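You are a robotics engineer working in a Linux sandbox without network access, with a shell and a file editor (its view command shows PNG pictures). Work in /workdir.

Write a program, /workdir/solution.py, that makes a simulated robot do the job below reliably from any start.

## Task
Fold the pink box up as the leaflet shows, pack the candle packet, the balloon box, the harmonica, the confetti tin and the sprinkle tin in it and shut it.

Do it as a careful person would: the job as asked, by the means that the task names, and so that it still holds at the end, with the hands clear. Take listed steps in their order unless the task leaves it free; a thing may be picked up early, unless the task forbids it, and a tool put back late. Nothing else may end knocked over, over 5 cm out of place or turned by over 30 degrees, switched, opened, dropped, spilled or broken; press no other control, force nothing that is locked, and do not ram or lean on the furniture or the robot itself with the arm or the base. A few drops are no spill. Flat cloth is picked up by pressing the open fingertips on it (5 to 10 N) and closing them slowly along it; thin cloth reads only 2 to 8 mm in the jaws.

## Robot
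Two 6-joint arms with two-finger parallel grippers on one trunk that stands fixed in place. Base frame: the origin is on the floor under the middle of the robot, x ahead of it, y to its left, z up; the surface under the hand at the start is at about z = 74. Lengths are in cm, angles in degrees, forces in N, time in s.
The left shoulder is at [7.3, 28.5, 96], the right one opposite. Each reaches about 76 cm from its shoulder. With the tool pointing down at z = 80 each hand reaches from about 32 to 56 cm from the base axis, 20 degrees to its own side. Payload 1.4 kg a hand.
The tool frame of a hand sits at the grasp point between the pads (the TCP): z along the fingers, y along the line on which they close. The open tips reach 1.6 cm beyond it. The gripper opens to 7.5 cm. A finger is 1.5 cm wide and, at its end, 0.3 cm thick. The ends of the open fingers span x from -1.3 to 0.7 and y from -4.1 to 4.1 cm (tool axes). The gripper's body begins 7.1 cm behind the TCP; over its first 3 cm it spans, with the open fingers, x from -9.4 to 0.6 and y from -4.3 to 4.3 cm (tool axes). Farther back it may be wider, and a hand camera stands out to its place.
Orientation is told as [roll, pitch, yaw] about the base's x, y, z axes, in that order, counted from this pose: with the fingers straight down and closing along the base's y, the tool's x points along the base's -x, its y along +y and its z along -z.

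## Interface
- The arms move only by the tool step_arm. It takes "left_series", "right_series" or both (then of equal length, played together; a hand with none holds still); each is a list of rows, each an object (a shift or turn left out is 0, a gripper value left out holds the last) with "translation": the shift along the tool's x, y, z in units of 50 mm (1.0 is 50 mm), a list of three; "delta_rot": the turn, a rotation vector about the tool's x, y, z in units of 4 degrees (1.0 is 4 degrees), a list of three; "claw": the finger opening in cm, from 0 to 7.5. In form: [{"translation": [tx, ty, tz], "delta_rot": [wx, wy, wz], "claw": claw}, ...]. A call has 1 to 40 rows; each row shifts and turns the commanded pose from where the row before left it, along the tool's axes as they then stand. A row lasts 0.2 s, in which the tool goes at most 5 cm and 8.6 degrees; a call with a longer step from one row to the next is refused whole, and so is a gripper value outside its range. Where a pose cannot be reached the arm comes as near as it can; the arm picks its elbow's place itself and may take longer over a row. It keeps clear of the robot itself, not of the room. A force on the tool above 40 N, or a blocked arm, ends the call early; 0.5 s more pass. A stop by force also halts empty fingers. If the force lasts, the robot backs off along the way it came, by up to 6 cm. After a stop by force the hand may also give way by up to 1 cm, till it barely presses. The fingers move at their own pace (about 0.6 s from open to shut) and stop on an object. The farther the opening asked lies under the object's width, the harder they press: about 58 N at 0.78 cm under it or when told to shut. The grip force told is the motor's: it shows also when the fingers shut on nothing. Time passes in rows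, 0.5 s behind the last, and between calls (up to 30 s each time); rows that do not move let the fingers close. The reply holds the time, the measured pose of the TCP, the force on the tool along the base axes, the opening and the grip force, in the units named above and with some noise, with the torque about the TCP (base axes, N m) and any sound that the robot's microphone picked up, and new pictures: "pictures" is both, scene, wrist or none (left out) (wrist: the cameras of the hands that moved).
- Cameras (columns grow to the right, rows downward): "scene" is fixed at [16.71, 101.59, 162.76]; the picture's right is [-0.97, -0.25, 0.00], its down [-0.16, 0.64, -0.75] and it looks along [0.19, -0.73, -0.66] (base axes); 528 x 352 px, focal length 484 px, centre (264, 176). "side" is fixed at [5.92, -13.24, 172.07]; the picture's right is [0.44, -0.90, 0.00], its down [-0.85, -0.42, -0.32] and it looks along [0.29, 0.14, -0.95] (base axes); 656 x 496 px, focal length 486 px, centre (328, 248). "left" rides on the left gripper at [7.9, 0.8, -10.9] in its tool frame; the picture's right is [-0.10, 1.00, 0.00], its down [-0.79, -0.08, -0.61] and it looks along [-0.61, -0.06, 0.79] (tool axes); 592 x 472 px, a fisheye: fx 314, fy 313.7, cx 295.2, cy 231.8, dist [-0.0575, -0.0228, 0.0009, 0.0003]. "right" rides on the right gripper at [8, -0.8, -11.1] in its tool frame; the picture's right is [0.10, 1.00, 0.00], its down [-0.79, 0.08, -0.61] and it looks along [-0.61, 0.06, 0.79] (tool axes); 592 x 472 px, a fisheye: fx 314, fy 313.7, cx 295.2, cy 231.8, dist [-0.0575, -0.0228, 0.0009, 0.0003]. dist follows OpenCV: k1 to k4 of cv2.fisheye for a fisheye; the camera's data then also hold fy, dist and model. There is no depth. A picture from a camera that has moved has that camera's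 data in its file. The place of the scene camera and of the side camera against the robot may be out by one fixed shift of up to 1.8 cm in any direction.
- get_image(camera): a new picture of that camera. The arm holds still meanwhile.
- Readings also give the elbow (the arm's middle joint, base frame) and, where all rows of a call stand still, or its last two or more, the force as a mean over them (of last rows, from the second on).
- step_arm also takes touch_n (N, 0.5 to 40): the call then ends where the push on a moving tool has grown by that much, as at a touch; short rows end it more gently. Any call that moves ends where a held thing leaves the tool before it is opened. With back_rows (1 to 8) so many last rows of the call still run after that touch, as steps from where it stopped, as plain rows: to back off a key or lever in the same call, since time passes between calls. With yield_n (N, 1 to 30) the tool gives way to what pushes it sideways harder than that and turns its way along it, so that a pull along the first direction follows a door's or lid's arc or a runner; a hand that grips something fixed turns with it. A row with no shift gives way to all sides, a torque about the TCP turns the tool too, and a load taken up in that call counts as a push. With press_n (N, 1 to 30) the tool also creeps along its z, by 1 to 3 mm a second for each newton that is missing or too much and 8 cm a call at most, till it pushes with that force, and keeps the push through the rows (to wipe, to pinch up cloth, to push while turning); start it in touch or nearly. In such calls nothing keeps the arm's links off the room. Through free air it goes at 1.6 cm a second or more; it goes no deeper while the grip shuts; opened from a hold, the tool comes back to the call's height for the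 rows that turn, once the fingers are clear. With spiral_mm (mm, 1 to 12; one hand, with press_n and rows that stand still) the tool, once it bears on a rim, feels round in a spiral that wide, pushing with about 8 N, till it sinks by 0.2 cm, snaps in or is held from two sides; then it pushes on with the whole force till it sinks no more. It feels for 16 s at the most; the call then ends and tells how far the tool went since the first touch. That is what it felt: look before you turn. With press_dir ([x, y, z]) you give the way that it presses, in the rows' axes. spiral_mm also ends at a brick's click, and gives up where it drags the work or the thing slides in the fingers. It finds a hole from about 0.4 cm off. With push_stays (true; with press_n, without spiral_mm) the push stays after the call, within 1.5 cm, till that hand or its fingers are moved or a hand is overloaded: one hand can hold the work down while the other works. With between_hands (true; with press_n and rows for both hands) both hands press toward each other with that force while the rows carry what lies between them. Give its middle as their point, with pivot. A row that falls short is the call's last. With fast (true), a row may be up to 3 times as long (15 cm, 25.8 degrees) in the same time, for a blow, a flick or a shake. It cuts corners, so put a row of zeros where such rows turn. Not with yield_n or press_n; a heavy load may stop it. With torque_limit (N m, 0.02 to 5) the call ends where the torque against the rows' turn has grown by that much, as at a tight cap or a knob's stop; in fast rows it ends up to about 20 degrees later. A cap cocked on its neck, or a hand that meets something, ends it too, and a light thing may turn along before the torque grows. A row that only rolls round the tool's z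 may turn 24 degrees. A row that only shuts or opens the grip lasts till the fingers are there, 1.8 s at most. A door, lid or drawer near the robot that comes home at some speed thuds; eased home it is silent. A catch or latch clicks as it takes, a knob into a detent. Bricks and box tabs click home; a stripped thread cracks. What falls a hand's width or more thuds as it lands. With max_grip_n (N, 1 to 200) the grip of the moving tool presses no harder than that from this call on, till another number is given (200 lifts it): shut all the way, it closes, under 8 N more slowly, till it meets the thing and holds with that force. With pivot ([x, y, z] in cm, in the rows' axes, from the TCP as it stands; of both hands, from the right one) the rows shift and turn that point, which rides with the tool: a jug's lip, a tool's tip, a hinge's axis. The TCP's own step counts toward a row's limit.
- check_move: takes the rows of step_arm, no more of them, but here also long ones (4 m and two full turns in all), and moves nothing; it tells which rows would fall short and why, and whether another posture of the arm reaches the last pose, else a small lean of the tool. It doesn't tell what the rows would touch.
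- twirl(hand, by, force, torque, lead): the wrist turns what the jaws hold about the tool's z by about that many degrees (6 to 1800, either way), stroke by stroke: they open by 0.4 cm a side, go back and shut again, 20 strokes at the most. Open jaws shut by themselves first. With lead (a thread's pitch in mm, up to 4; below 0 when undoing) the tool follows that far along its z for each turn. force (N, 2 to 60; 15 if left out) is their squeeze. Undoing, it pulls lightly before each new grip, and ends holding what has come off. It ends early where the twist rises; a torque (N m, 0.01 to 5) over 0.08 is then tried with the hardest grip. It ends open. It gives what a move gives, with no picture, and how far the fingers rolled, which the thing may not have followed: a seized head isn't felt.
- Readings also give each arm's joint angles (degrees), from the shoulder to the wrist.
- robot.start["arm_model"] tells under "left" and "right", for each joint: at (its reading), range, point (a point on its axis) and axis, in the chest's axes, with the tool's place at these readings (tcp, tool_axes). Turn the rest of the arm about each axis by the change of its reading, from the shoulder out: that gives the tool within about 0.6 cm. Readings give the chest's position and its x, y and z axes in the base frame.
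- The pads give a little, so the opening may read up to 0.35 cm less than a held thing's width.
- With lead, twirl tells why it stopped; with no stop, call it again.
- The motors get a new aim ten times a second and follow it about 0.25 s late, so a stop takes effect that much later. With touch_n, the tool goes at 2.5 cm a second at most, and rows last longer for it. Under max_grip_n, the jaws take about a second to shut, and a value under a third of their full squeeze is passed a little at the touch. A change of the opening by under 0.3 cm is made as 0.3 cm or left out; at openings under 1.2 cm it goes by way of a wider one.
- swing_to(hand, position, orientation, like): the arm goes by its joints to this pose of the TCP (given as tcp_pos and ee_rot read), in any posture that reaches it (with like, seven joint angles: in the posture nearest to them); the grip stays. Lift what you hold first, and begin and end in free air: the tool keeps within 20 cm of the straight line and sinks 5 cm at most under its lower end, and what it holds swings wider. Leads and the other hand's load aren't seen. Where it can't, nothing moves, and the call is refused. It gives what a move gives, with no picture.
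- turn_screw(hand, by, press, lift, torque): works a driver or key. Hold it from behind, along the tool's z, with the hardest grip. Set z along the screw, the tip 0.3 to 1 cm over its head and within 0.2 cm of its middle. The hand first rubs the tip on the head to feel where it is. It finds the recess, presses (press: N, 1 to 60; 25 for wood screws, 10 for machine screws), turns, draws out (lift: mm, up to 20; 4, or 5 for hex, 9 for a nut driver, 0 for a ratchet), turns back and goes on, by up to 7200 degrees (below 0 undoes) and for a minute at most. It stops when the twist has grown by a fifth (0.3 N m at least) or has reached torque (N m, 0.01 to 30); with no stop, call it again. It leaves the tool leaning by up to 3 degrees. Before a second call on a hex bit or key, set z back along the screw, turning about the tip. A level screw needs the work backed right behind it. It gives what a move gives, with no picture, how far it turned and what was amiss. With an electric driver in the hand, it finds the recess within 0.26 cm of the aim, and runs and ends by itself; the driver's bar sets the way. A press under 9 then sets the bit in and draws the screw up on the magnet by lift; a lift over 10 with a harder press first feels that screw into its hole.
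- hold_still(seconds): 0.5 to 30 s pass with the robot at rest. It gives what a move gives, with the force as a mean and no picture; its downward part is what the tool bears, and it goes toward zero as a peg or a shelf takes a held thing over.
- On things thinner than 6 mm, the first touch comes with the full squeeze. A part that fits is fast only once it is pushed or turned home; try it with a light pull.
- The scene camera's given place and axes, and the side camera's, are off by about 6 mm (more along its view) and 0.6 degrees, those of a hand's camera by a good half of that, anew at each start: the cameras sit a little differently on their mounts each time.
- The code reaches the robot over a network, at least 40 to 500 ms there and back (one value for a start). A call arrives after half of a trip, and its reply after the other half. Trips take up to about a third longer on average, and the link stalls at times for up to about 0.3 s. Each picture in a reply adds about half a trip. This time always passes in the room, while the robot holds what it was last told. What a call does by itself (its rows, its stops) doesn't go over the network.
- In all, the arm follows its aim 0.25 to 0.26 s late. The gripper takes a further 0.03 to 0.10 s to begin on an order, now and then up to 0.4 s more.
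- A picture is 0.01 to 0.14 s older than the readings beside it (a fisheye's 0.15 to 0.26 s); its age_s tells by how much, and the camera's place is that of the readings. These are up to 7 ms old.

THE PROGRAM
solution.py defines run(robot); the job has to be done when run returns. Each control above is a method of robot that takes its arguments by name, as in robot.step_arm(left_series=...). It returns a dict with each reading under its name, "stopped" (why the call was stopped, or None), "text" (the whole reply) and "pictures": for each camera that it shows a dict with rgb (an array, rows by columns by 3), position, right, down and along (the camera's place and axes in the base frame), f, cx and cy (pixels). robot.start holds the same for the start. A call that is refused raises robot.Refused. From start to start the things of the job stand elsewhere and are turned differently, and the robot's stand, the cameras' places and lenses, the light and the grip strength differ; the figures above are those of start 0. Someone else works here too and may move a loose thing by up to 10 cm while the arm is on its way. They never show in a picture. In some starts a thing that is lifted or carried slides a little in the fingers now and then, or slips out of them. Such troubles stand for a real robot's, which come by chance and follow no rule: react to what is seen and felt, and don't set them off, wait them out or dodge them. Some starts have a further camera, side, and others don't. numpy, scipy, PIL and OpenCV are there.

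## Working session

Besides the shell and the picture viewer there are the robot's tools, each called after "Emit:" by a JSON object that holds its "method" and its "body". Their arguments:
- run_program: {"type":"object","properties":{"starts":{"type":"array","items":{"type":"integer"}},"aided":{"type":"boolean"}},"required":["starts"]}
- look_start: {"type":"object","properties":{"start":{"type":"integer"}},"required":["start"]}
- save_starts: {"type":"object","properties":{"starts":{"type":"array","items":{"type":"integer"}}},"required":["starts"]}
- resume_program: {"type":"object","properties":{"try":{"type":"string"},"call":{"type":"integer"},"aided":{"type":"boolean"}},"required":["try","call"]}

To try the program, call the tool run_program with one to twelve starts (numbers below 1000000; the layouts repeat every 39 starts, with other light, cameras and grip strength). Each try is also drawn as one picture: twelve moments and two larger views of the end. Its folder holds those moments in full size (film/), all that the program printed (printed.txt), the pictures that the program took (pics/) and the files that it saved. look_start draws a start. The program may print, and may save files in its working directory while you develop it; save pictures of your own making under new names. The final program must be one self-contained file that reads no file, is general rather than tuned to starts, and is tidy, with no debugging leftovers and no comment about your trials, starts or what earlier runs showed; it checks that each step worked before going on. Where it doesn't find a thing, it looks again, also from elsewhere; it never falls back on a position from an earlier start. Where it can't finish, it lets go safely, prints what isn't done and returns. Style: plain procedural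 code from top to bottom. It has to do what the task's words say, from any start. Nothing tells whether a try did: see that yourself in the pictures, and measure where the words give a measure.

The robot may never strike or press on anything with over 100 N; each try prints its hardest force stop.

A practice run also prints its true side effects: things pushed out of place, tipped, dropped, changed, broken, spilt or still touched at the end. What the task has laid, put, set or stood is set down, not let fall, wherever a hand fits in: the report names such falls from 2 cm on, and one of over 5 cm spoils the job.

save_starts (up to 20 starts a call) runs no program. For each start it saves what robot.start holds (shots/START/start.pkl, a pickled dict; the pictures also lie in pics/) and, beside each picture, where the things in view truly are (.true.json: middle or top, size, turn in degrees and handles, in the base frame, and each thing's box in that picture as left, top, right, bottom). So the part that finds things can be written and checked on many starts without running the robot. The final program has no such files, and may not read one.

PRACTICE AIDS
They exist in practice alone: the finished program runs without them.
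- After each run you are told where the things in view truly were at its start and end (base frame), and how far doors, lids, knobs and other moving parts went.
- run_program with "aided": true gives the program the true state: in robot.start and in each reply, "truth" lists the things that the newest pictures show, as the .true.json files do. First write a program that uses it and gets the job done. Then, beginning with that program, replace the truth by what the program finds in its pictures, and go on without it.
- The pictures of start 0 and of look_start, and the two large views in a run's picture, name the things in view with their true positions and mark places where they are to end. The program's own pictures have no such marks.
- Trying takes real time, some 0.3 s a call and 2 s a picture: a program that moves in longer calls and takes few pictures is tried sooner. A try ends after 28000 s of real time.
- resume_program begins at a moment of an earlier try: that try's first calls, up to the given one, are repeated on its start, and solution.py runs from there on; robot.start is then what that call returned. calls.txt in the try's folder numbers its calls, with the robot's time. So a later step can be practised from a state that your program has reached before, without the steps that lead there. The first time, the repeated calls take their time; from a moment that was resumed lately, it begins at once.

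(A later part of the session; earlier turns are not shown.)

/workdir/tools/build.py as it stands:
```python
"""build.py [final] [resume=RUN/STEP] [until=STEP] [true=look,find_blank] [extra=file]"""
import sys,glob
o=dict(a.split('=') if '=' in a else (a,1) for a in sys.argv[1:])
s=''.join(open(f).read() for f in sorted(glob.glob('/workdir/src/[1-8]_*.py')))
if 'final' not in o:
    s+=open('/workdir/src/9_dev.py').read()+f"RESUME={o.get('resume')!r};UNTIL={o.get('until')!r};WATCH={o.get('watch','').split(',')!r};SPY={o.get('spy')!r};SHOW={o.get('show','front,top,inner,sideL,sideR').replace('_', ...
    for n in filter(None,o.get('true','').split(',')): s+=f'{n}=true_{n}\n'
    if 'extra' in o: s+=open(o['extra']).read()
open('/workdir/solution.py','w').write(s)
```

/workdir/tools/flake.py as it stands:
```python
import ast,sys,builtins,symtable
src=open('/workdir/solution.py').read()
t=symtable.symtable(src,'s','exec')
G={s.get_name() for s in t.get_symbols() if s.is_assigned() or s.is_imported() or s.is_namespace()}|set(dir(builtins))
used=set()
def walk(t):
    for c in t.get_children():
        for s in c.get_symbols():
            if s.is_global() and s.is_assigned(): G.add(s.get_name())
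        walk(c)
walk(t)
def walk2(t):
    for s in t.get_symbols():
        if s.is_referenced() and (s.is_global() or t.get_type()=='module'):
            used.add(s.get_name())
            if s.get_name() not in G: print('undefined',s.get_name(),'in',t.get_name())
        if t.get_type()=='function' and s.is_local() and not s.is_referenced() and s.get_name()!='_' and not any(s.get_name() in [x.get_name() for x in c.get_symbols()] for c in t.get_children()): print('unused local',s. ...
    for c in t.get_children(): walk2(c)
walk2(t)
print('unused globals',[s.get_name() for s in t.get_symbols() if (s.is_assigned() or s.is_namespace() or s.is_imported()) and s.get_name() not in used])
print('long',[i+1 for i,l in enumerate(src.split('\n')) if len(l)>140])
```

```bash
cd /workdir && export OMP_NUM_THREADS=1 OPENBLAS_NUM_THREADS=1 && python tools/build.py && python tools/flake.py | grep -v "unused local" | head; grep -n "^RESUME\|^UNTIL\|^WATCH" solution.py
```

```text
undefined first in run
unused globals ['run', 'os', 'time', 'true_look', 'true_find_blank']
long [2162, 2165, 2206, 2207, 2244, 2266, 2292, 2296, 2318, 2325]
2270:WATCHING = []
2331:RESUME=None;UNTIL=None;WATCH=[''];SPY=None;SHOW=['front', 'top', 'inner', 'sideL', 'sideR']
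```

Emit:
{"method": "run_program", "body": {"starts": [300,339,378,417,108,147,117,93], "aided": true}}

```text
start 300: the program ran to its end; ended at 1047 s after 355 calls; force stops 1, the hardest at 44 N; side effects: none; picture: runs/139_start300/film.png
truly, at the start (base frame, cm): pink box middle [52.2, 7.9, 74.1], turned -31.0 degrees; candle packet middle [40.2, -17.9, 74.8], turned -82.0 degrees; pink box inside top [52.3, 8.1, 74.3], turned -31.0 degrees; balloon box middle [54.1, -18.9, 74.9], turned -130.0 degrees; harmonica middle [35.4, -6.2, 74.8], turned -176.0 degrees; confetti tin middle [35.1, -25.1, 74.8], turned -19.0 degrees; sprinkle tin middle [42.3, -30.7, 74.9], turned 160.0 degrees; pink box left front ear middle [37.8, 6.3, 74.1], turned to 0.0 degrees (shut 90.0, open 0.0); pink box left side middle [42.2, 13.8, 74.1], turned to 0.0 degrees (shut 90.0, open 0.0); pink box inner wall middle [45.5, -3.4, 74.1], turned to 0.0 degrees (shut 90.0, open 0.0); pink box wall top middle [46.7, -1.5, 74.1], turned to -0.0 degrees (shut 90.0, open 0.0); pink box front wall middle [47.8, 0.5, 74.1], turned to -0.0 degrees (shut 90.0, open 0.0); pink box left back ear middle [46.6, 21.2, 74.1], turned to 0.0 degrees (shut 90.0, open 0.0); pink box right front ear middle [57.7, -5.5, 74.1], turned to 0.0 degrees (shut 90.0, open 0.0); pink box back wall middle [56.6, 15.3, 74.1], turned to -0.0 degrees (shut 90.0, open 0.0); pink box left lid wing middle [51.8, 28.0, 74.1], turned to 0.0 degrees (shut 90.0, open 0.0)
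truly, at the end (base frame, cm): pink box middle [40.6, 14.9, 74.2], turned 1.0 degrees; candle packet middle [40.2, -17.9, 74.8], turned -82.0 degrees; pink box inside top [40.6, 15.1, 74.3], turned 1.0 degrees; balloon box middle [54.1, -18.9, 74.9], turned -130.0 degrees; harmonica middle [52.2, -27.4, 74.8], turned -177.0 degrees; confetti tin middle [35.1, -25.1, 74.8], turned -19.0 degrees; sprinkle tin middle [42.3, -30.7, 74.9], turned 160.0 degrees; pink box left lid wing middle [29.6, 31.7, 74.2], turned to 0.1 degrees (shut 90.0, open 0.0); pink box lid flap middle [40.1, 39.3, 74.1], turned to 0.0 degrees (shut 90.0, open 0.0); pink box lid middle [40.3, 31.6, 74.1], turned to 0.0 degrees (shut 90.0, open 0.0); pink box left back ear middle [29.6, 23.2, 75.7], turned to -0.0 degrees (shut 90.0, open 0.0); pink box back wall middle [40.4, 23.5, 74.2], turned to -0.0 degrees (shut 90.0, open 0.0); pink box right lid wing middle [50.9, 32.1, 74.2], turned to 0.1 degrees (shut 90.0, open 0.0); pink box left side middle [29.7, 14.7, 75.7], turned to 51.4 degrees (shut 90.0, open 0.0); pink box right back ear middle [51.2, 23.7, 75.7], turned to 0.5 degrees (shut 90.0, open 0.0); pink box left front ear middle [31.6, 7.4, 77.0], turned to 65.5 degrees (shut 90.0, open 0.0)
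truly, parts that move: pink box left front ear turns from 90 (shut) to 0 (open) degrees: 0 at the start, 0 to 116.5 on the way, 65.5 at the end; pink box left side turns from 90 (shut) to 0 (open) degrees: 0 at the start, 0 to 87 on the way, 51.4 at the end; pink box inner wall turns from 90 (shut) to 0 (open) degrees: 0 at the start, -4.5 to 2.4 on the way, 1.4 at the end; pink box wall top turns from 90 (shut) to 0 (open) degrees: -0 at the start, -0 to 63.4 on the way, 52.6 at the end; pink box front wall turns from 90 (shut) to 0 (open) degrees: -0 at the start, -0.4 to 91 on the way, 50.1 at the end; pink box left back ear turns from 90 (shut) to 0 (open) degrees: 0 at the start, 0 to 0 on the way, -0 at the end; pink box right front ear turns from 90 (shut) to 0 (open) degrees: 0 at the start, 0 to 105.8 on the way, 65.1 at the end; pink box back wall turns from 90 (shut) to 0 (open) degrees: -0 at the start, -0.1 to 3.6 on the way, -0 at the end
FAILED in close_front 351 locking the front wall

start 339: the program ran to its end; ended at 436 s after 183 calls; force stops 3, the hardest at 47 N; side effects: none; picture: runs/139_start339/film.png
truly, at the start (base frame, cm): pink box middle [52.2, 7.9, 74.1], turned -31.0 degrees; candle packet middle [40.2, -17.9, 74.8], turned -82.0 degrees; pink box inside top [52.3, 8.1, 74.3], turned -31.0 degrees; balloon box middle [54.1, -18.9, 74.9], turned -130.0 degrees; harmonica middle [35.4, -6.2, 74.8], turned -176.0 degrees; confetti tin middle [35.1, -25.1, 74.8], turned -19.0 degrees; sprinkle tin middle [42.3, -30.7, 74.9], turned 160.0 degrees; pink box left front ear middle [37.8, 6.3, 74.1], turned to 0.0 degrees (shut 90.0, open 0.0); pink box left side middle [42.2, 13.8, 74.1], turned to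 0.0 degrees (shut 90.0, open 0.0); pink box inner wall middle [45.5, -3.4, 74.1], turned to 0.0 degrees (shut 90.0, open 0.0); pink box wall top middle [46.7, -1.5, 74.1], turned to -0.0 degrees (shut 90.0, open 0.0); pink box front wall middle [47.8, 0.5, 74.1], turned to -0.0 degrees (shut 90.0, open 0.0); pink box left back ear middle [46.6, 21.2, 74.1], turned to 0.0 degrees (shut 90.0, open 0.0); pink box back wall middle [56.6, 15.3, 74.1], turned to -0.0 degrees (shut 90.0, open 0.0); pink box right front ear middle [57.7, -5.5, 74.1], turned to 0.0 degrees (shut 90.0, open 0.0); pink box left lid wing middle [51.8, 28.0, 74.1], turned to 0.0 degrees (shut 90.0, open 0.0)
truly, at the end (base frame, cm): pink box middle [62.0, 3.7, 74.2], turned -17.0 degrees; candle packet middle [40.2, -17.9, 74.8], turned -82.0 degrees; pink box inside top [62.0, 3.9, 74.3], turned -17.0 degrees; balloon box middle [54.1, -18.9, 74.9], turned -130.0 degrees; harmonica middle [52.2, -27.9, 74.8], turned -177.0 degrees; confetti tin middle [35.1, -25.1, 74.8], turned -19.0 degrees; sprinkle tin middle [42.3, -30.7, 74.9], turned 160.0 degrees; pink box left lid wing middle [56.6, 23.0, 74.2], turned to 0.1 degrees (shut 90.0, open 0.0); pink box left back ear middle [53.4, 15.2, 74.8], turned to 0.0 degrees (shut 90.0, open 0.0); pink box left side middle [51.0, 7.0, 74.8], turned to 20.5 degrees (shut 90.0, open 0.0); pink box lid flap middle [68.9, 27.1, 74.2], turned to 0.0 degrees (shut 90.0, open 0.0); pink box lid middle [66.7, 19.7, 74.2], turned to -0.0 degrees (shut 90.0, open 0.0); pink box inner wall middle [58.2, -8.9, 74.2], turned to -0.0 degrees (shut 90.0, open 0.0); pink box left front ear middle [48.5, -1.4, 74.8], turned to -0.0 degrees (shut 90.0, open 0.0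); pink box wall top middle [58.9, -6.8, 74.2], turned to -0.0 degrees (shut 90.0, open 0.0)
truly, parts that move: pink box left front ear turns from 90 (shut) to 0 (open) degrees: 0 at the start, 0 to 0 on the way, -0 at the end; pink box left side turns from 90 (shut) to 0 (open) degrees: 0 at the start, 0 to 25.5 on the way, 20.5 at the end; pink box inner wall turns from 90 (shut) to 0 (open) degrees: 0 at the start, 0 to 0 on the way, -0 at the end; pink box wall top turns from 90 (shut) to 0 (open) degrees: -0 at the start, -0 to -0 on the way, -0 at the end; pink box front wall turns from 90 (shut) to 0 (open) degrees: -0 at the start, -0 to 0.1 on the way, 0 at the end; pink box left back ear turns from 90 (shut) to 0 (open) degrees: 0 at the start, 0 to 0 on the way, 0 at the end; pink box back wall turns from 90 (shut) to 0 (open) degrees: -0 at the start, -0 to 0.1 on the way, 0 at the end; pink box right front ear turns from 90 (shut) to 0 (open) degrees: 0 at the start, 0 to 0 on the way, 0 at the end
FAILED in raise_sides 179 moving the box

start 378: the program ran to its end; ended at 1432 s after 462 calls; force stops 0; side effects: none; picture: runs/139_start378/film.png
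truly, at the start (base frame, cm): pink box middle [52.2, 7.9, 74.1], turned -31.0 degrees; candle packet middle [40.2, -17.9, 74.8], turned -82.0 degrees; pink box inside top [52.3, 8.1, 74.3], turned -31.0 degrees; balloon box middle [54.1, -18.9, 74.9], turned -130.0 degrees; harmonica middle [35.4, -6.2, 74.8], turned -176.0 degrees; confetti tin middle [35.1, -25.1, 74.8], turned -19.0 degrees; sprinkle tin middle [42.3, -30.7, 74.9], turned 160.0 degrees; pink box left front ear middle [37.8, 6.3, 74.1], turned to 0.0 degrees (shut 90.0, open 0.0); pink box left side middle [42.2, 13.8, 74.1], turned to 0.0 degrees (shut 90.0, open 0.0); pink box inner wall middle [45.5, -3.4, 74.1], turned to 0.0 degrees (shut 90.0, open 0.0); pink box wall top middle [46.7, -1.5, 74.1], turned to -0.0 degrees (shut 90.0, open 0.0); pink box front wall middle [47.8, 0.5, 74.1], turned to -0.0 degrees (shut 90.0, open 0.0); pink box left back ear middle [46.6, 21.2, 74.1], turned to 0.0 degrees (shut 90.0, open 0.0); pink box back wall middle [56.6, 15.3, 74.1], turned to -0.0 degrees (shut 90.0, open 0.0); pink box left lid wing middle [51.8, 28.0, 74.1], turned to 0.0 degrees (shut 90.0, open 0.0); pink box right front ear middle [57.7, -5.5, 74.1], turned to 0.0 degrees (shut 90.0, open 0.0)
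truly, at the end (base frame, cm): pink box middle [40.6, 14.4, 74.2], turned 2.0 degrees; candle packet middle [40.2, -17.9, 74.8], turned -82.0 degrees; pink box inside top [40.6, 14.6, 74.3], turned 2.0 degrees; balloon box middle [54.1, -18.9, 74.9], turned -130.0 degrees; harmonica middle [52.1, -27.6, 74.8], turned -178.0 degrees; confetti tin middle [35.1, -25.1, 74.8], turned -19.0 degrees; sprinkle tin middle [42.3, -30.7, 74.9], turned 160.0 degrees; pink box lid flap middle [39.6, 38.1, 75.4], turned to 56.6 degrees (shut 90.0, open 0.0); pink box left lid wing middle [29.3, 30.9, 74.5], turned to 15.6 degrees (shut 90.0, open 0.0); pink box lid middle [39.9, 31.1, 74.1], turned to 0.0 degrees (shut 90.0, open 0.0); pink box left back ear middle [30.5, 22.5, 76.1], turned to 0.0 degrees (shut 90.0, open 0.0); pink box right lid wing middle [49.0, 31.8, 75.6], turned to 91.5 degrees (shut 90.0, open 0.0); pink box back wall middle [40.2, 23.0, 74.2], turned to -0.0 degrees (shut 90.0, open 0.0); pink box right back ear middle [49.9, 23.4, 76.1], turned to 0.2 degrees (shut 90.0, open 0.0); pink box left side middle [30.9, 14.0, 76.1], turned to 89.3 degrees (shut 90.0, open 0.0); pink box right side middle [50.3, 14.8, 76.1], turned to 88.8 degrees (shut 90.0, open 0.0)
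truly, parts that move: pink box left front ear turns from 90 (shut) to 0 (open) degrees: 0 at the start, 0 to 105.6 on the way, 89.5 at the end; pink box left side turns from 90 (shut) to 0 (open) degrees: 0 at the start, 0 to 89.5 on the way, 89.3 at the end; pink box inner wall turns from 90 (shut) to 0 (open) degrees: 0 at the start, -3.9 to 109.9 on the way, 89.1 at the end; pink box wall top turns from 90 (shut) to 0 (open) degrees: -0 at the start, -0 to 89.9 on the way, 89.8 at the end; pink box front wall turns from 90 (shut) to 0 (open) degrees: -0 at the start, -0 to 91.3 on the way, 89.2 at the end; pink box left back ear turns from 90 (shut) to 0 (open) degrees: 0 at the start, 0 to 0 on the way, 0 at the end; pink box back wall turns from 90 (shut) to 0 (open) degrees: -0 at the start, -0.1 to 4.1 on the way, -0 at the end; pink box left lid wing turns from 90 (shut) to 0 (open) degrees: 0 at the start, 0 to 15.6 on the way, 15.6 at the end
FAILED in crease_lid 457 folding the wingL

start 417: the program ran to its end; ended at 458 s after 173 calls; force stops 1, the hardest at 42 N; side effects: none; picture: runs/139_start417/film.png
truly, at the start (base frame, cm): pink box middle [52.2, 7.9, 74.1], turned -31.0 degrees; candle packet middle [40.2, -17.9, 74.8], turned -82.0 degrees; pink box inside top [52.3, 8.1, 74.3], turned -31.0 degrees; balloon box middle [54.1, -18.9, 74.9], turned -130.0 degrees; harmonica middle [35.4, -6.2, 74.8], turned -176.0 degrees; confetti tin middle [35.1, -25.1, 74.8], turned -19.0 degrees; sprinkle tin middle [42.3, -30.7, 74.9], turned 160.0 degrees; pink box left front ear middle [37.8, 6.3, 74.1], turned to 0.0 degrees (shut 90.0, open 0.0); pink box left side middle [42.2, 13.8, 74.1], turned to 0.0 degrees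 (shut 90.0, open 0.0); pink box inner wall middle [45.5, -3.4, 74.1], turned to 0.0 degrees (shut 90.0, open 0.0); pink box wall top middle [46.7, -1.5, 74.1], turned to -0.0 degrees (shut 90.0, open 0.0); pink box front wall middle [47.8, 0.5, 74.1], turned to -0.0 degrees (shut 90.0, open 0.0); pink box left back ear middle [46.6, 21.2, 74.1], turned to 0.0 degrees (shut 90.0, open 0.0); pink box right front ear middle [57.7, -5.5, 74.1], turned to 0.0 degrees (shut 90.0, open 0.0); pink box back wall middle [56.6, 15.3, 74.1], turned to -0.0 degrees (shut 90.0, open 0.0); pink box left lid wing middle [51.8, 28.0, 74.1], turned to 0.0 degrees (shut 90.0, open 0.0)
truly, at the end (base frame, cm): pink box middle [32.5, 27.8, 74.2], turned -4.0 degrees; candle packet middle [40.2, -17.9, 74.8], turned -82.0 degrees; pink box inside top [32.6, 28.0, 74.3], turned -4.0 degrees; balloon box middle [54.1, -18.9, 74.9], turned -130.0 degrees; harmonica middle [52.2, -27.8, 74.8], turned -179.0 degrees; confetti tin middle [35.1, -25.1, 74.8], turned -19.0 degrees; sprinkle tin middle [42.3, -30.7, 74.9], turned 160.0 degrees; pink box back wall middle [33.2, 36.4, 74.2], turned to 0.0 degrees (shut 90.0, open 0.0); pink box left back ear middle [22.3, 37.1, 75.6], turned to 0.0 degrees (shut 90.0, open 0.0); pink box lid middle [33.8, 44.5, 74.2], turned to -0.0 degrees (shut 90.0, open 0.0); pink box right back ear middle [44.4, 35.5, 75.2], turned to 0.0 degrees (shut 90.0, open 0.0); pink box left side middle [21.6, 28.6, 75.6], turned to 49.4 degrees (shut 90.0, open 0.0); pink box left lid wing middle [23.2, 45.5, 74.2], turned to 0.1 degrees (shut 90.0, open 0.0); pink box right lid wing middle [44.4, 43.9, 74.2], turned to 0.1 degrees (shut 90.0, open 0.0); pink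 box right side middle [43.8, 26.9, 75.2], turned to 33.6 degrees (shut 90.0, open 0.0); pink box lid flap middle [34.4, 52.1, 74.1], turned to 0.0 degrees (shut 90.0, open 0.0)
truly, parts that move: pink box left front ear turns from 90 (shut) to 0 (open) degrees: 0 at the start, 0 to 0 on the way, 0 at the end; pink box left side turns from 90 (shut) to 0 (open) degrees: 0 at the start, 0 to 85.1 on the way, 49.4 at the end; pink box inner wall turns from 90 (shut) to 0 (open) degrees: 0 at the start, 0 to 0 on the way, -0 at the end; pink box wall top turns from 90 (shut) to 0 (open) degrees: -0 at the start, -0 to -0 on the way, 0 at the end; pink box front wall turns from 90 (shut) to 0 (open) degrees: -0 at the start, -0 to 0.3 on the way, 0.2 at the end; pink box left back ear turns from 90 (shut) to 0 (open) degrees: 0 at the start, 0 to 0 on the way, 0 at the end; pink box right front ear turns from 90 (shut) to 0 (open) degrees: 0 at the start, 0 to 0.1 on the way, 0.1 at the end; pink box back wall turns from 90 (shut) to 0 (open) degrees: -0 at the start, -0.1 to -0 on the way, 0 at the end
FAILED in raise_sides 169 moving the box

start 108: the program ran to its end; ended at 411 s after 123 calls; force stops 0; side effects: none; picture: runs/139_start108/film.png
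truly, at the start (base frame, cm): pink box middle [35.7, 21.6, 74.1], turned 19.0 degrees; candle packet middle [39.2, -20.7, 74.8], turned -4.0 degrees; pink box inside top [35.6, 21.8, 74.3], turned 19.0 degrees; balloon box middle [30.2, -2.6, 74.9], turned 147.0 degrees; harmonica middle [21.0, -3.6, 74.8], turned 83.0 degrees; confetti tin middle [42.2, 0.7, 74.8], turned 103.0 degrees; sprinkle tin middle [18.4, 11.1, 74.9], turned -108.0 degrees; pink box left side middle [24.7, 17.8, 74.1], turned to 0.0 degrees (shut 90.0, open 0.0); pink box left front ear middle [27.7, 9.6, 74.1], turned to 0.0 degrees (shut 90.0, open 0.0); pink box front wall middle [38.6, 13.5, 74.1], turned to -0.0 degrees (shut 90.0, open 0.0); pink box left back ear middle [21.9, 25.9, 74.1], turned to 0.0 degrees (shut 90.0, open 0.0); pink box wall top middle [39.3, 11.3, 74.1], turned to -0.0 degrees (shut 90.0, open 0.0); pink box back wall middle [32.8, 29.8, 74.1], turned to -0.0 degrees (shut 90.0, open 0.0); pink box inner wall middle [40.0, 9.2, 74.1], turned to 0.0 degrees (shut 90.0, open 0.0); pink box left lid wing middle [20.0, 34.1, 74.1], turned to 0.0 degrees (shut 90.0, open 0.0); pink box right side middle [46.7, 25.5, 74.1], turned to 0.0 degrees (shut 90.0, open 0.0)
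truly, at the end (base frame, cm): pink box middle [35.7, 21.6, 74.1], turned 19.0 degrees; candle packet middle [39.2, -20.7, 74.8], turned -4.0 degrees; pink box inside top [35.6, 21.8, 74.3], turned 19.0 degrees; balloon box middle [46.2, -27.9, 74.9], turned 94.0 degrees; harmonica middle [21.0, -3.6, 74.8], turned 83.0 degrees; confetti tin middle [45.9, -13.6, 74.8], turned 126.0 degrees; sprinkle tin middle [18.4, 11.1, 74.9], turned -108.0 degrees; pink box left front ear middle [27.7, 9.6, 74.1], turned to 0.0 degrees (shut 90.0, open 0.0); pink box left side middle [24.7, 17.8, 74.1], turned to 0.0 degrees (shut 90.0, open 0.0); pink box lid middle [30.2, 37.4, 74.1], turned to -0.0 degrees (shut 90.0, open 0.0); pink box left back ear middle [21.9, 25.9, 74.1], turned to 0.0 degrees (shut 90.0, open 0.0); pink box back wall middle [32.8, 29.8, 74.1], turned to -0.0 degrees (shut 90.0, open 0.0); pink box lid flap middle [27.6, 44.7, 74.1], turned to 0.0 degrees (shut 90.0, open 0.0); pink box right lid wing middle [40.1, 41.2, 74.1], turned to 0.0 degrees (shut 90.0, open 0.0); pink box front wall middle [38.6, 13.5, 74.1], turned to -0.0 degrees (shut 90.0, open 0.0); pink box wall top middle [39.3, 11.3, 74.1], turned to -0.0 degrees (shut 90.0, open 0.0)
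truly, parts that move: pink box left side turns from 90 (shut) to 0 (open) degrees: 0 at the start, 0 to 0 on the way, 0 at the end; pink box left front ear turns from 90 (shut) to 0 (open) degrees: 0 at the start, 0 to 0 on the way, 0 at the end; pink box front wall turns from 90 (shut) to 0 (open) degrees: -0 at the start, -0 to -0 on the way, -0 at the end; pink box left back ear turns from 90 (shut) to 0 (open) degrees: 0 at the start, 0 to 0 on the way, 0 at the end; pink box wall top turns from 90 (shut) to 0 (open) degrees: -0 at the start, -0 to -0 on the way, -0 at the end; pink box back wall turns from 90 (shut) to 0 (open) degrees: -0 at the start, -0 to -0 on the way, -0 at the end; pink box inner wall turns from 90 (shut) to 0 (open) degrees: 0 at the start, 0 to 0 on the way, 0 at the end; pink box left lid wing turns from 90 (shut) to 0 (open) degrees: 0 at the start, 0 to 0 on the way, 0 at the end
FAILED in clear_way 120 clearing the table

start 147: the program ran to its end; ended at 403 s after 123 calls; force stops 0; side effects: none; picture: runs/139_start147/film.png
truly, at the start (base frame, cm): pink box middle [35.7, 21.6, 74.1], turned 19.0 degrees; candle packet middle [39.2, -20.7, 74.8], turned -4.0 degrees; pink box inside top [35.6, 21.8, 74.3], turned 19.0 degrees; balloon box middle [30.2, -2.6, 74.9], turned 147.0 degrees; harmonica middle [21.0, -3.6, 74.8], turned 83.0 degrees; confetti tin middle [42.2, 0.7, 74.8], turned 103.0 degrees; sprinkle tin middle [18.4, 11.1, 74.9], turned -108.0 degrees; pink box back wall middle [32.8, 29.8, 74.1], turned to -0.0 degrees (shut 90.0, open 0.0); pink box left back ear middle [21.9, 25.9, 74.1], turned to 0.0 degrees (shut 90.0, open 0.0); pink box left side middle [24.7, 17.8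, 74.1], turned to 0.0 degrees (shut 90.0, open 0.0); pink box lid middle [30.2, 37.4, 74.1], turned to -0.0 degrees (shut 90.0, open 0.0); pink box front wall middle [38.6, 13.5, 74.1], turned to -0.0 degrees (shut 90.0, open 0.0); pink box left front ear middle [27.7, 9.6, 74.1], turned to 0.0 degrees (shut 90.0, open 0.0); pink box left lid wing middle [20.0, 34.1, 74.1], turned to 0.0 degrees (shut 90.0, open 0.0); pink box right back ear middle [43.8, 33.5, 74.1], turned to 0.0 degrees (shut 90.0, open 0.0); pink box wall top middle [39.3, 11.3, 74.1], turned to -0.0 degrees (shut 90.0, open 0.0)
truly, at the end (base frame, cm): pink box middle [35.7, 21.6, 74.1], turned 19.0 degrees; candle packet middle [39.2, -20.7, 74.8], turned -4.0 degrees; pink box inside top [35.6, 21.8, 74.3], turned 19.0 degrees; balloon box middle [46.2, -28.0, 74.9], turned 93.0 degrees; harmonica middle [21.0, -3.6, 74.8], turned 83.0 degrees; confetti tin middle [45.9, -13.9, 74.8], turned 125.0 degrees; sprinkle tin middle [18.4, 11.1, 74.9], turned -108.0 degrees; pink box left front ear middle [27.7, 9.6, 74.1], turned to 0.0 degrees (shut 90.0, open 0.0); pink box left side middle [24.7, 17.8, 74.1], turned to 0.0 degrees (shut 90.0, open 0.0); pink box left back ear middle [21.9, 25.9, 74.1], turned to 0.0 degrees (shut 90.0, open 0.0); pink box lid middle [30.2, 37.4, 74.1], turned to -0.0 degrees (shut 90.0, open 0.0); pink box lid flap middle [27.6, 44.7, 74.1], turned to 0.0 degrees (shut 90.0, open 0.0); pink box back wall middle [32.8, 29.8, 74.1], turned to -0.0 degrees (shut 90.0, open 0.0); pink box right lid wing middle [40.1, 41.2, 74.1], turned to 0.0 degrees (shut 90.0, open 0.0); pink box front wall middle [38.6, 13.5, 74.1], turned to -0.0 degrees (shut 90.0, open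 0.0); pink box wall top middle [39.3, 11.3, 74.1], turned to -0.0 degrees (shut 90.0, open 0.0)
truly, parts that move: pink box back wall turns from 90 (shut) to 0 (open) degrees: -0 at the start, -0 to -0 on the way, -0 at the end; pink box left back ear turns from 90 (shut) to 0 (open) degrees: 0 at the start, 0 to 0 on the way, 0 at the end; pink box left side turns from 90 (shut) to 0 (open) degrees: 0 at the start, 0 to 0 on the way, 0 at the end; pink box lid turns from 90 (shut) to 0 (open) degrees: -0 at the start, -0 to -0 on the way, -0 at the end; pink box front wall turns from 90 (shut) to 0 (open) degrees: -0 at the start, -0 to -0 on the way, -0 at the end; pink box left front ear turns from 90 (shut) to 0 (open) degrees: 0 at the start, 0 to 0 on the way, 0 at the end; pink box left lid wing turns from 90 (shut) to 0 (open) degrees: 0 at the start, 0 to 0 on the way, 0 at the end; pink box right back ear turns from 90 (shut) to 0 (open) degrees: 0 at the start, 0 to 0 on the way, 0 at the end
FAILED in clear_way 120 clearing the table

start 117: the program ran to its end; ended at 1295 s after 519 calls; force stops 0; side effects: none; picture: runs/139_start117/film.png
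truly, at the start (base frame, cm): pink box middle [39.1, 12.3, 74.1], turned -16.0 degrees; candle packet middle [27.5, -11.7, 74.8], turned 117.0 degrees; pink box inside top [39.1, 12.4, 74.3], turned -16.0 degrees; balloon box middle [37.3, -28.3, 74.9], turned -47.0 degrees; harmonica middle [35.4, -16.1, 74.8], turned -105.0 degrees; confetti tin middle [50.6, -19.9, 74.8], turned 65.0 degrees; sprinkle tin middle [29.3, -25.9, 74.9], turned -146.0 degrees; pink box left front ear middle [25.5, 7.0, 74.1], turned to 0.0 degrees (shut 90.0, open 0.0); pink box inner wall middle [35.5, -0.4, 74.1], turned to 0.0 degrees (shut 90.0, open 0.0); pink box wall top middle [36.1, 1.8, 74.1], turned to -0.0 degrees (shut 90.0, open 0.0); pink box front wall middle [36.7, 4.0, 74.1], turned to -0.0 degrees (shut 90.0, open 0.0); pink box left side middle [27.9, 15.4, 74.1], turned to 0.0 degrees (shut 90.0, open 0.0); pink box right front ear middle [47.9, 0.7, 74.1], turned to 0.0 degrees (shut 90.0, open 0.0); pink box left back ear middle [30.2, 23.6, 74.1], turned to 0.0 degrees (shut 90.0, open 0.0); pink box back wall middle [41.4, 20.6, 74.1], turned to -0.0 degrees (shut 90.0, open 0.0); pink box right side middle [50.2, 9.2, 74.1], turned to 0.0 degrees (shut 90.0, open 0.0)
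truly, at the end (base frame, cm): pink box middle [40.6, 2.6, 74.1], turned 11.0 degrees; candle packet middle [45.2, 1.6, 75.1], turned 101.0 degrees; pink box inside top [40.6, 2.8, 74.3], turned 11.0 degrees; balloon box middle [34.9, 3.4, 75.2], turned -80.0 degrees; harmonica middle [36.9, -0.7, 75.1], turned -169.0 degrees; confetti tin middle [45.2, 6.7, 75.1], turned 151.0 degrees; sprinkle tin middle [40.3, 6.0, 75.2], turned 165.0 degrees; pink box back wall middle [39.4, 9.2, 76.1], turned to 86.9 degrees (shut 90.0, open 0.0); pink box left back ear middle [32.1, 7.5, 76.1], turned to 89.3 degrees (shut 90.0, open 0.0); pink box right back ear middle [46.7, 10.2, 76.1], turned to 89.3 degrees (shut 90.0, open 0.0); pink box left front ear middle [34.7, -5.0, 76.1], turned to 89.5 degrees (shut 90.0, open 0.0); pink box lid middle [40.5, 3.3, 77.8], turned to 95.4 degrees (shut 90.0, open 0.0); pink box wall top middle [41.8, -3.7, 78.0], turned to 90.8 degrees (shut 90.0, open 0.0); pink box front wall middle [41.9, -4.0, 76.1], turned to 89.2 degrees (shut 90.0, open 0.0); pink box inner wall middle [41.7, -3.3, 76.1], turned to 88.2 degrees (shut 90.0, open 0.0); pink box left lid wing middle [31.5, 1.4, 76.3], turned to 89.3 degrees (shut 90.0, open 0.0)
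truly, parts that move: pink box left front ear turns from 90 (shut) to 0 (open) degrees: 0 at the start, 0 to 118.1 on the way, 89.5 at the end; pink box inner wall turns from 90 (shut) to 0 (open) degrees: 0 at the start, -2.9 to 110.2 on the way, 88.2 at the end; pink box wall top turns from 90 (shut) to 0 (open) degrees: -0 at the start, -0 to 94.8 on the way, 90.8 at the end; pink box front wall turns from 90 (shut) to 0 (open) degrees: -0 at the start, -0 to 91.1 on the way, 89.2 at the end; pink box left side turns from 90 (shut) to 0 (open) degrees: 0 at the start, 0 to 90.3 on the way, 89.7 at the end; pink box right front ear turns from 90 (shut) to 0 (open) degrees: 0 at the start, 0 to 106.7 on the way, 89.5 at the end; pink box left back ear turns from 90 (shut) to 0 (open) degrees: 0 at the start, 0 to 172 on the way, 89.3 at the end; pink box back wall turns from 90 (shut) to 0 (open) degrees: -0 at the start, -0.2 to 90.7 on the way, 86.9 at the end
end 519 {'sL': 91, 'sR': 90, 'feL': 90, 'feR': 90, 'top': 90, 'fr': 89, 'in': 89, 'flap': 84, 'wR': 91, 'wL': 87, 'beR': 95, 'beL': 94, 'back': 86, 'lid': 92}

start 93: the program ran to its end; ended at 1704 s after 653 calls; force stops 1, the hardest at 40 N; side effects: none; picture: runs/139_start93/film.png
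truly, at the start (base frame, cm): pink box middle [41.8, 34.5, 74.1], turned 8.0 degrees; candle packet middle [28.8, -8.0, 74.8], turned -126.0 degrees; pink box inside top [41.8, 34.6, 74.3], turned 8.0 degrees; balloon box middle [49.6, -2.3, 74.9], turned -67.0 degrees; harmonica middle [35.8, 7.2, 74.8], turned 173.0 degrees; confetti tin middle [27.9, 3.1, 74.8], turned -80.0 degrees; sprinkle tin middle [37.7, -0.4, 74.9], turned 73.0 degrees; pink box left front ear middle [31.6, 24.2, 74.1], turned to 0.0 degrees (shut 90.0, open 0.0); pink box left side middle [30.3, 32.8, 74.1], turned to 0.0 degrees (shut 90.0, open 0.0); pink box front wall middle [43.0, 25.9, 74.1], turned to -0.0 degrees (shut 90.0, open 0.0); pink box wall top middle [43.4, 23.7, 74.1], turned to -0.0 degrees (shut 90.0, open 0.0); pink box inner wall middle [43.7, 21.5, 74.1], turned to 0.0 degrees (shut 90.0, open 0.0); pink box left back ear middle [29.1, 41.3, 74.1], turned to 0.0 degrees (shut 90.0, open 0.0); pink box back wall middle [40.6, 43.0, 74.1], turned to -0.0 degrees (shut 90.0, open 0.0); pink box right front ear middle [54.5, 27.5, 74.1], turned to 0.0 degrees (shut 90.0, open 0.0); pink box left lid wing middle [28.9, 49.8, 74.1], turned to 0.0 degrees (shut 90.0, open 0.0)
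truly, at the end (base frame, cm): pink box middle [42.6, -6.7, 74.1], turned 16.0 degrees; candle packet middle [47.2, -7.1, 75.1], turned 106.0 degrees; pink box inside top [42.6, -6.6, 74.3], turned 16.0 degrees; balloon box middle [36.7, -6.0, 75.2], turned -75.0 degrees; harmonica middle [39.0, -10.1, 75.1], turned -163.0 degrees; confetti tin middle [46.4, -2.5, 75.1], turned -70.0 degrees; sprinkle tin middle [41.7, -3.1, 75.2], turned 83.0 degrees; pink box left front ear middle [37.4, -14.8, 76.1], turned to 89.5 degrees (shut 90.0, open 0.0); pink box wall top middle [44.4, -12.8, 78.1], turned to 90.2 degrees (shut 90.0, open 0.0); pink box front wall middle [44.4, -13.2, 76.1], turned to 89.2 degrees (shut 90.0, open 0.0); pink box inner wall middle [44.2, -12.5, 76.1], turned to 88.7 degrees (shut 90.0, open 0.0); pink box left side middle [33.3, -9.4, 76.1], turned to 88.9 degrees (shut 90.0, open 0.0); pink box lid flap middle [39.2, 5.3, 90.5], turned to 13.2 degrees (shut 90.0, open 0.0); pink box lid middle [39.7, 3.7, 83.1], turned to 24.9 degrees (shut 90.0, open 0.0); pink box right front ear middle [51.3, -10.8, 76.1], turned to 89.5 degrees (shut 90.0, open 0.0); pink box right lid wing middle [49.1, 5.0, 83.7], turned to 78.9 degrees (shut 90.0, open 0.0)
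truly, parts that move: pink box left front ear turns from 90 (shut) to 0 (open) degrees: 0 at the start, 0 to 119.2 on the way, 89.5 at the end; pink box left side turns from 90 (shut) to 0 (open) degrees: 0 at the start, 0 to 89.5 on the way, 88.9 at the end; pink box front wall turns from 90 (shut) to 0 (open) degrees: -0 at the start, -0.3 to 90.7 on the way, 89.2 at the end; pink box wall top turns from 90 (shut) to 0 (open) degrees: -0 at the start, -0 to 94.2 on the way, 90.2 at the end; pink box inner wall turns from 90 (shut) to 0 (open) degrees: 0 at the start, -3.7 to 108.9 on the way, 88.7 at the end; pink box left back ear turns from 90 (shut) to 0 (open) degrees: 0 at the start, 0 to 172 on the way, 92.1 at the end; pink box back wall turns from 90 (shut) to 0 (open) degrees: -0 at the start, -0.2 to 91 on the way, 49.8 at the end; pink box right front ear turns from 90 (shut) to 0 (open) degrees: 0 at the start, 0 to 113.6 on the way, 89.5 at the end
FAILED in shut 649 shutting the lid
```

```bash
cd /workdir; for s in 339 417; do echo "== $s"; grep -A3 "^RAISE_SIDES" runs/139_start$s/trace.txt | cut -c1-2600; done
```

```text
== 339
RAISE_SIDES 60: [62 @52,8/-31] [64 sL=3] prise(sideL) [71 sL=8] stroke(sideL) >45 [74 sL=10] stroke(sideL) >49 [77 sL=13] stroke(sideL) >54 [80 sL=15] stroke(sideL) >57 [83 sL=17] stroke(sideL) >59 [86 sL=19 @53,8/-31] stroke(sideL) >63 [89 sL=20 @54,8/-31] stroke(sideL) { folding the sideL: the left hand cannot reach its aim } recover [98 @54,7/-31] [100 sL=20 e0.6] stroke(sideL) >60 [103 sL=25 @55,7/-30 e0.6] stroke(sideL) <STOP 105 stopped in row 13 (left hand): the force on the tool passed its limit > { folding the sideL: stopped in row 13 (left hand): the force on the tool passed its limit a } recover [112 @57,7/-29] [116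 sL=26] stroke(sideL) <STOP 118 stopped in row 12 (left hand): the force on the tool passed its limit > { folding the sideL: stopped in row 12 (left hand): the force on the tool passed its limit a } recover [125 @60,6/-25 e0.6] [129 sL=23] stroke(sideL) <STOP 130 stopped in row 6 (left hand): the force on the tool passed its limit a> { folding the sideL: stopped in row 6 (left hand): the force on the tool passed its limit at } recover [139 sL=23 e0.6] stroke(sideL) >47 [144 sL=26 again] stroke(sideL) >50 [147 sL=58(25) @59,6/-23 e2.4 q97/67] carry(sideL) [149 sL=41(25) @60,6/-25 e0.9 q153/95] { moving the box: the side is not between the fingers } recover carry(sideL) [157 @60,5/-23] { moving the box: the side is not between the fingers } recover carry(sideL) [165 @62,4/-20] { moving the box: the side is not between the fingers } recover carry(sideL) [173 @62,4/-19] { moving the box: the side is not between the fingers } recover 
FAILED moving the box ['raise_sides', 'bring', 'insist'] recover 
== 417
RAISE_SIDES 59: [61 @52,8/-30] [63 sL=2 e0.6] prise(sideL) [70 sL=10 e0.6] stroke(sideL) >48 [73 sL=18 e0.6] stroke(sideL) >60 [76 sL=23] stroke(sideL) <STOP 78 stopped in row 13 (left hand): the force on the tool passed its limit > { folding the sideL: stopped in row 13 (left hand): the force on the tool passed its limit a } recover [85 @53,8/-30] [87 sL=30] carry(sideL) [89 @54,8/-30] [92 sL=29 @45,27/-1 e1.1] [94 @44,27/-1 e0.9] [96 sL=30 e0.9] stroke(sideL) >106 [99 sL=35 @47,28/0 e0.9] stroke(sideL) >110 [102 sL=47 @47,28/1 e0.9] stroke(sideL) >110 [105 sL=52 e0.9] stroke(sideL) >111 [108 sL=53 e0.9] stroke(sideL) >111 [111 sL=53 e0.9] carry(sideL) [113 e0.9] [116 sL=50 @41,27/2 e1.1] [118 e0.6] [120 sR=0 e0.6] prise(sideR) [129 sR=9 e0.6] stroke(sideR) >46 [132 sR=14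 @40,27/1 e0.7] stroke(sideR) >56 [135 sR=20 @39,27/0 e0.8] stroke(sideR) >83 [138 sR=29 @36,28/-1 e0.7] stroke(sideR) >102 [141 sR=34 @32,28/-4 e0.9] carry(sideL) { moving the box: row 39 (row 39: the arm would meet the robot's body; short by 0.6 cm and 3 } recover carry(sideL) { moving the box: row 20 (row 20: the arm would meet the robot's body; short by 0.8 cm and 1 } recover carry(sideL) { moving the box: row 20 (row 20: the arm would meet the robot's body; short by 0.8 cm and 1 } recover carry(sideL) { moving the box: row 20 (row 20: the arm would meet the robot's body; short by 0.8 cm and 1 } recover 
FAILED moving the box ['raise_sides', 'bend', 'insist', 'action', 'bring', 'insist'] recover 
```

```bash
cd /workdir && echo "== 300"; grep -A9 "^RAISE_SIDES" runs/139_start300/trace.txt | cut -c1-2000; echo "== 378"; grep -A9 "^RAISE_SIDES" runs/139_start378/trace.txt | cut -c1-2600
```

```text
== 300
RAISE_SIDES 65: [67 @52,8/-30 e0.8] [69 sL=3 e0.9] prise(sideL) [78 sL=9 e0.8] stroke(sideL) >47 [81 sL=13 e0.9] stroke(sideL) >55 [84 sL=20 @52,9/-30 e0.9] stroke(sideL) <STOP 86 stopped in row 13 (left hand): the force on the tool passed its limit > { folding the sideL: stopped in row 13 (left hand): the force on the tool passed its limit a } recover [93 @53,8/-29 e0.8] [95 sL=26 e0.8] stroke(sideL) >68 [98 sL=27 @55,8/-27 e0.8] stroke(sideL) >65 [101 sL=27 @56,7/-27 e1.1] carry(sideL) [103 e0.7] { moving the box: the side is not between the fingers } recover carry(sideL) [111 @58,7/-23 e0.6] [114 sL=28 @45,28/-0 e1.8] [116 @44,27/-1 e1.5] [118 sL=28 e1.5] stroke(sideL) >101 [121 sL=36 @46,27/-0 e1.5] stroke(sideL) >111 [124 sL=51 @47,28/0 e1.4] stroke(sideL) >111 [127 sL=51 @47,27/0 e1.4] stroke(sideL) >110 [130 sL=53 @46,27/0 e1.3] stroke(sideL) >111 [133 sL=53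 @46,28/0 e1.4] carry(sideL) [135 e1.5] [138 sL=50 @41,27/2 e1.7] [140 @41,27/1 e0.8] [142 sR=2 @41,26/1 e0.7] prise(sideR) [148 sR=8 @40,27/1 e0.8] stroke(sideR) >44 [151 sR=16 e0.8] stroke(sideR) >58 [154 sR=21 @39,27/0 e0.9] stroke(sideR) >85 [157 sR=30 @37,27/-1 e0.9] stroke(sideR) >108 [160 sR=52 @35,27/-2 e1.0] carry(sideL) [162 @35,28/-2 e2.0] [165 sL=54 @39,27/1 e1.8] [167 @39,26/1 e0.9] [169 sR=52 e0.9] stroke(sideR) >110 [172 sR=57 e0.9] 
FOLD_FRONT_EARS 173: sweep_ear(L) [175 @39,27/1 e1.2] [179 feL=60 @38,27/1 e1.2] sweep_ear(R) [181 @39,26/1 e0.7] [185 feR=57 @39,26/3 e0.8] 
CREASE_HOOD 185: [187 @38,26/3 e0.9] [189 top=0 e0.9] prise(hood) [196 top=5 e0.9] stroke(hood) >59 [199 top=19 @38,27/2 e1.0] stroke(hood) >73 [202 top=24 @38,28/2 e0.9] stroke(hood) >81 [205 top=31 @38,29/2 e0.9] stroke(hood) >94 [208 top=43 e0.9] stroke(hood) >115 [211 top=56 e0.9] 
CLOSE_FRONT 212: carry(sideL) [214 @39,30/2 e1.7] [217 sL=55 @41,15/3 e1.4] c c c c c c c c c anchor [239 @42,14/2] crease_front swing(right) >78 hold_front stand_near_side [262 fr=48(88) feL=61(105) feR=61(105) @42,15/2] { locking the front wall: the front wall has slipped off the finger } recover [272 fr=36(48) in=20(1) @41,16/3] carry(sideL) [274 fr=36(48) in=16(1)] [277 in=12(1) sL=55 @41,14/2] anchor [279 @42,14/2] hold_front [282 @41,14/1] stand_near_side [291 fr=48(87) feL=61(104) feR=61(104) @41,15/1] { locking the front wall: the front wall has slipped off the finger } recover [301 fr=39(49) in=23(1) @41,16/3] anchor [303 top=42(53) in=12(1)] hold_front [306 top=43(53) in=11(1) @41,15/3] stand_near_side [315 fr=48(86) in=11(1) feL=61(104) feR=61(104) @41,16/2 e0.6] { locking the front wall: the front wall has slipped off the finger } recover [325 in=21(1) @41,17/4] carry(sideL) [327 in=16(1)] [330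 top=42(52) in=13(1) sL=55 @40,14/1] anchor [332 @41,14/1] hold_front stand_near_side [344 fr=48(87) feL=61(105) feR=61(104)] { locking the front wall: the front wall has slipped off the finger } recover 
FAILED locking the front wall ['close_front', 'insist'] recover 
== 378
RAISE_SIDES 62: [64 @52,8/-30] [66 sL=4(0)] prise(sideL) [72 sL=10 e0.6] stroke(sideL) >49 [75 sL=19] stroke(sideL) >64 [78 sL=29 @53,8/-31 e0.6] carry(sideL) [80 @53,8/-30] [83 sL=28 @45,28/-1 e1.0] [85 @45,27/-1 e0.8] [87 sL=29 e0.8] stroke(sideL) >103 [90 sL=32 @47,27/-0 e0.8] stroke(sideL) >110 [93 sL=50 @47,28/-0 e0.7] stroke(sideL) >111 [96 sL=51 e0.8] stroke(sideL) >111 [99 sL=54 e0.7] carry(sideL) [101 e0.8] [104 sL=54 @41,27/1 e1.1] [106 e0.6] [108 sR=1 @41,26/1 e0.6] prise(sideR) [115 sR=10 @41,27/1 e0.6] stroke(sideR) >48 [118 sR=14 @40,27/0 e0.6] stroke(sideR) >56 [121 sR=19 @39,27/-0 e0.7] stroke(sideR) >82 [124 sR=30 @36,27/-2 e0.7] stroke(sideR) >108 [127 sR=52 @34,27/-3 e0.8] carry(sideL) [130 @34,28/-3 e1.2] [133 sL=55 @39,27/1 e1.0] [135 e0.7] [137 sR=52 e0.7] stroke(sideR) >111 [140 sR=58 @38,27/1 e0.7] 
FOLD_FRONT_EARS 141: sweep_ear(L) [143 e0.9] <STOP 145 stopped in row 16 (left hand): the held thing left the tool; the comma> [148 feL=58 @38,28/-1 e0.7] carry(sideL) [150 @38,28/-0 e1.1] [153 sL=56 @41,27/1 e0.9] sweep_ear(R) [159 feR=58 @40,27/4] 
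CREASE_HOOD 159: [163 top=0] prise(hood) [172 top=6 @40,26/3] stroke(hood) >60 [175 top=15 @40,28/3] stroke(hood) >72 [178 top=21 @40,29/2] stroke(hood) >76 [181 top=29 @40,30/2] carry(sideL) [183 @41,31/2 e1.1] [186 sL=55 @41,27/1 e0.9] [190 top=28] stroke(hood) >89 [193 top=37 @41,28/1] stroke(hood) >106 [196 top=49 @41,28/0] 
CLOSE_FRONT 197: carry(sideL) [199 @42,29/0 e1.0] [202 sL=52 @42,14/2 e0.9] c c c c c c c c c anchor crease_front swing(right) >77 hold_front stand_near_side [248 @42,15/2] stand_far_side [255 sL=76 @42,14/2] [262 sR=80] roll_hood swing(left) >223 squeeze_front <STOP 280 stopped in row 5 (right hand): the held thing left the tool; the comma> catch_tabs <click, click> press_home [299 @41,15/3] 
CREASE_LID 306: [308 @42,15/3 e0.7] [310 flap=1 e0.7] prise(flap) [319 flap=8 e0.6] stroke(flap) >44 [322 flap=14 e0.6] stroke(flap) >56 [325 flap=21 e0.6] stroke(flap) >105 [328 flap=42 @42,14/3 e0.6] stroke(flap) >106 [331 flap=58 e0.6] carry(sideL) [336 sL=87 @40,14/1] [338 @40,14/0] [340 wR=4(0)] prise(wingR) [347 wR=10 @40,14/1] stroke(wingR) >49 [350 wR=17] stroke(wingR) >59 [353 wR=21 @39,14/2] stroke(wingR) >114 [356 wR=33 @36,13/7] carry(sideL) [358 @35,13/7] [361 sL=90 @39,14/1] [363 @40,14/1] [365 wR=33] stroke(wingR) >115 [368 wR=57 @38,14/1] stroke(wingR) >161 [371 wR=93 @38,14/2] carry(sideL) [373 @37,14/2] [376 sL=90 @42,14/1] [378 e0.7] [380 wL=1 e0.7] prise(wingL) [388 wL=7 e0.7] stroke(wingL) >42 [391 wL=10 e0.6] stroke(wingL) >48 [394 wL=9 e0.7] stroke(wingL) >47 [397 wL=10 e0.7] stroke(wingL) >49 [400 wL=11 e0.7] stroke(wingL) >50 [403 wL=12 e0.6] stroke(wingL) >53 [406 wL=12 e0.7] stroke(wingL) >53 [409 wL=12 e0.7] stroke(wingL) >53 [412 wL=13 e0.7] stroke(wingL) >55 [415 wL=13 e0.6] stroke(wingL) >55 [418 wL=13 @41,15/1 e0.7] stroke(wingL)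 >55 [421 wL=13 e0.6] stroke(wingL) >54 [424 wL=13 e0.7] stroke(wingL) >55 [427 wL=13 e0.7] stroke(wingL) >55 [430 wL=14 @41,15/2 e0.6] stroke(wingL) >56 [433 wL=14 e0.7] stroke(wingL) >56 [436 wL=15 e0.6] stroke(wingL) >57 [439 wL=15 e0.6] stroke(wingL) >57 [442 wL=14 e0.7] stroke(wingL) >56 [445 wL=15 e0.7] stroke(wingL) >57 [448 wL=14 e0.6] stroke(wingL) >56 [451 wL=15 @41,15/3 e0.7] stroke(wingL) >57 [454 wL=14 e0.7] stroke(wingL) >56 [457 wL=15 e0.6] 
FAILED folding the wingL ['crease_lid', 'bend', 'insist'] recover 
```

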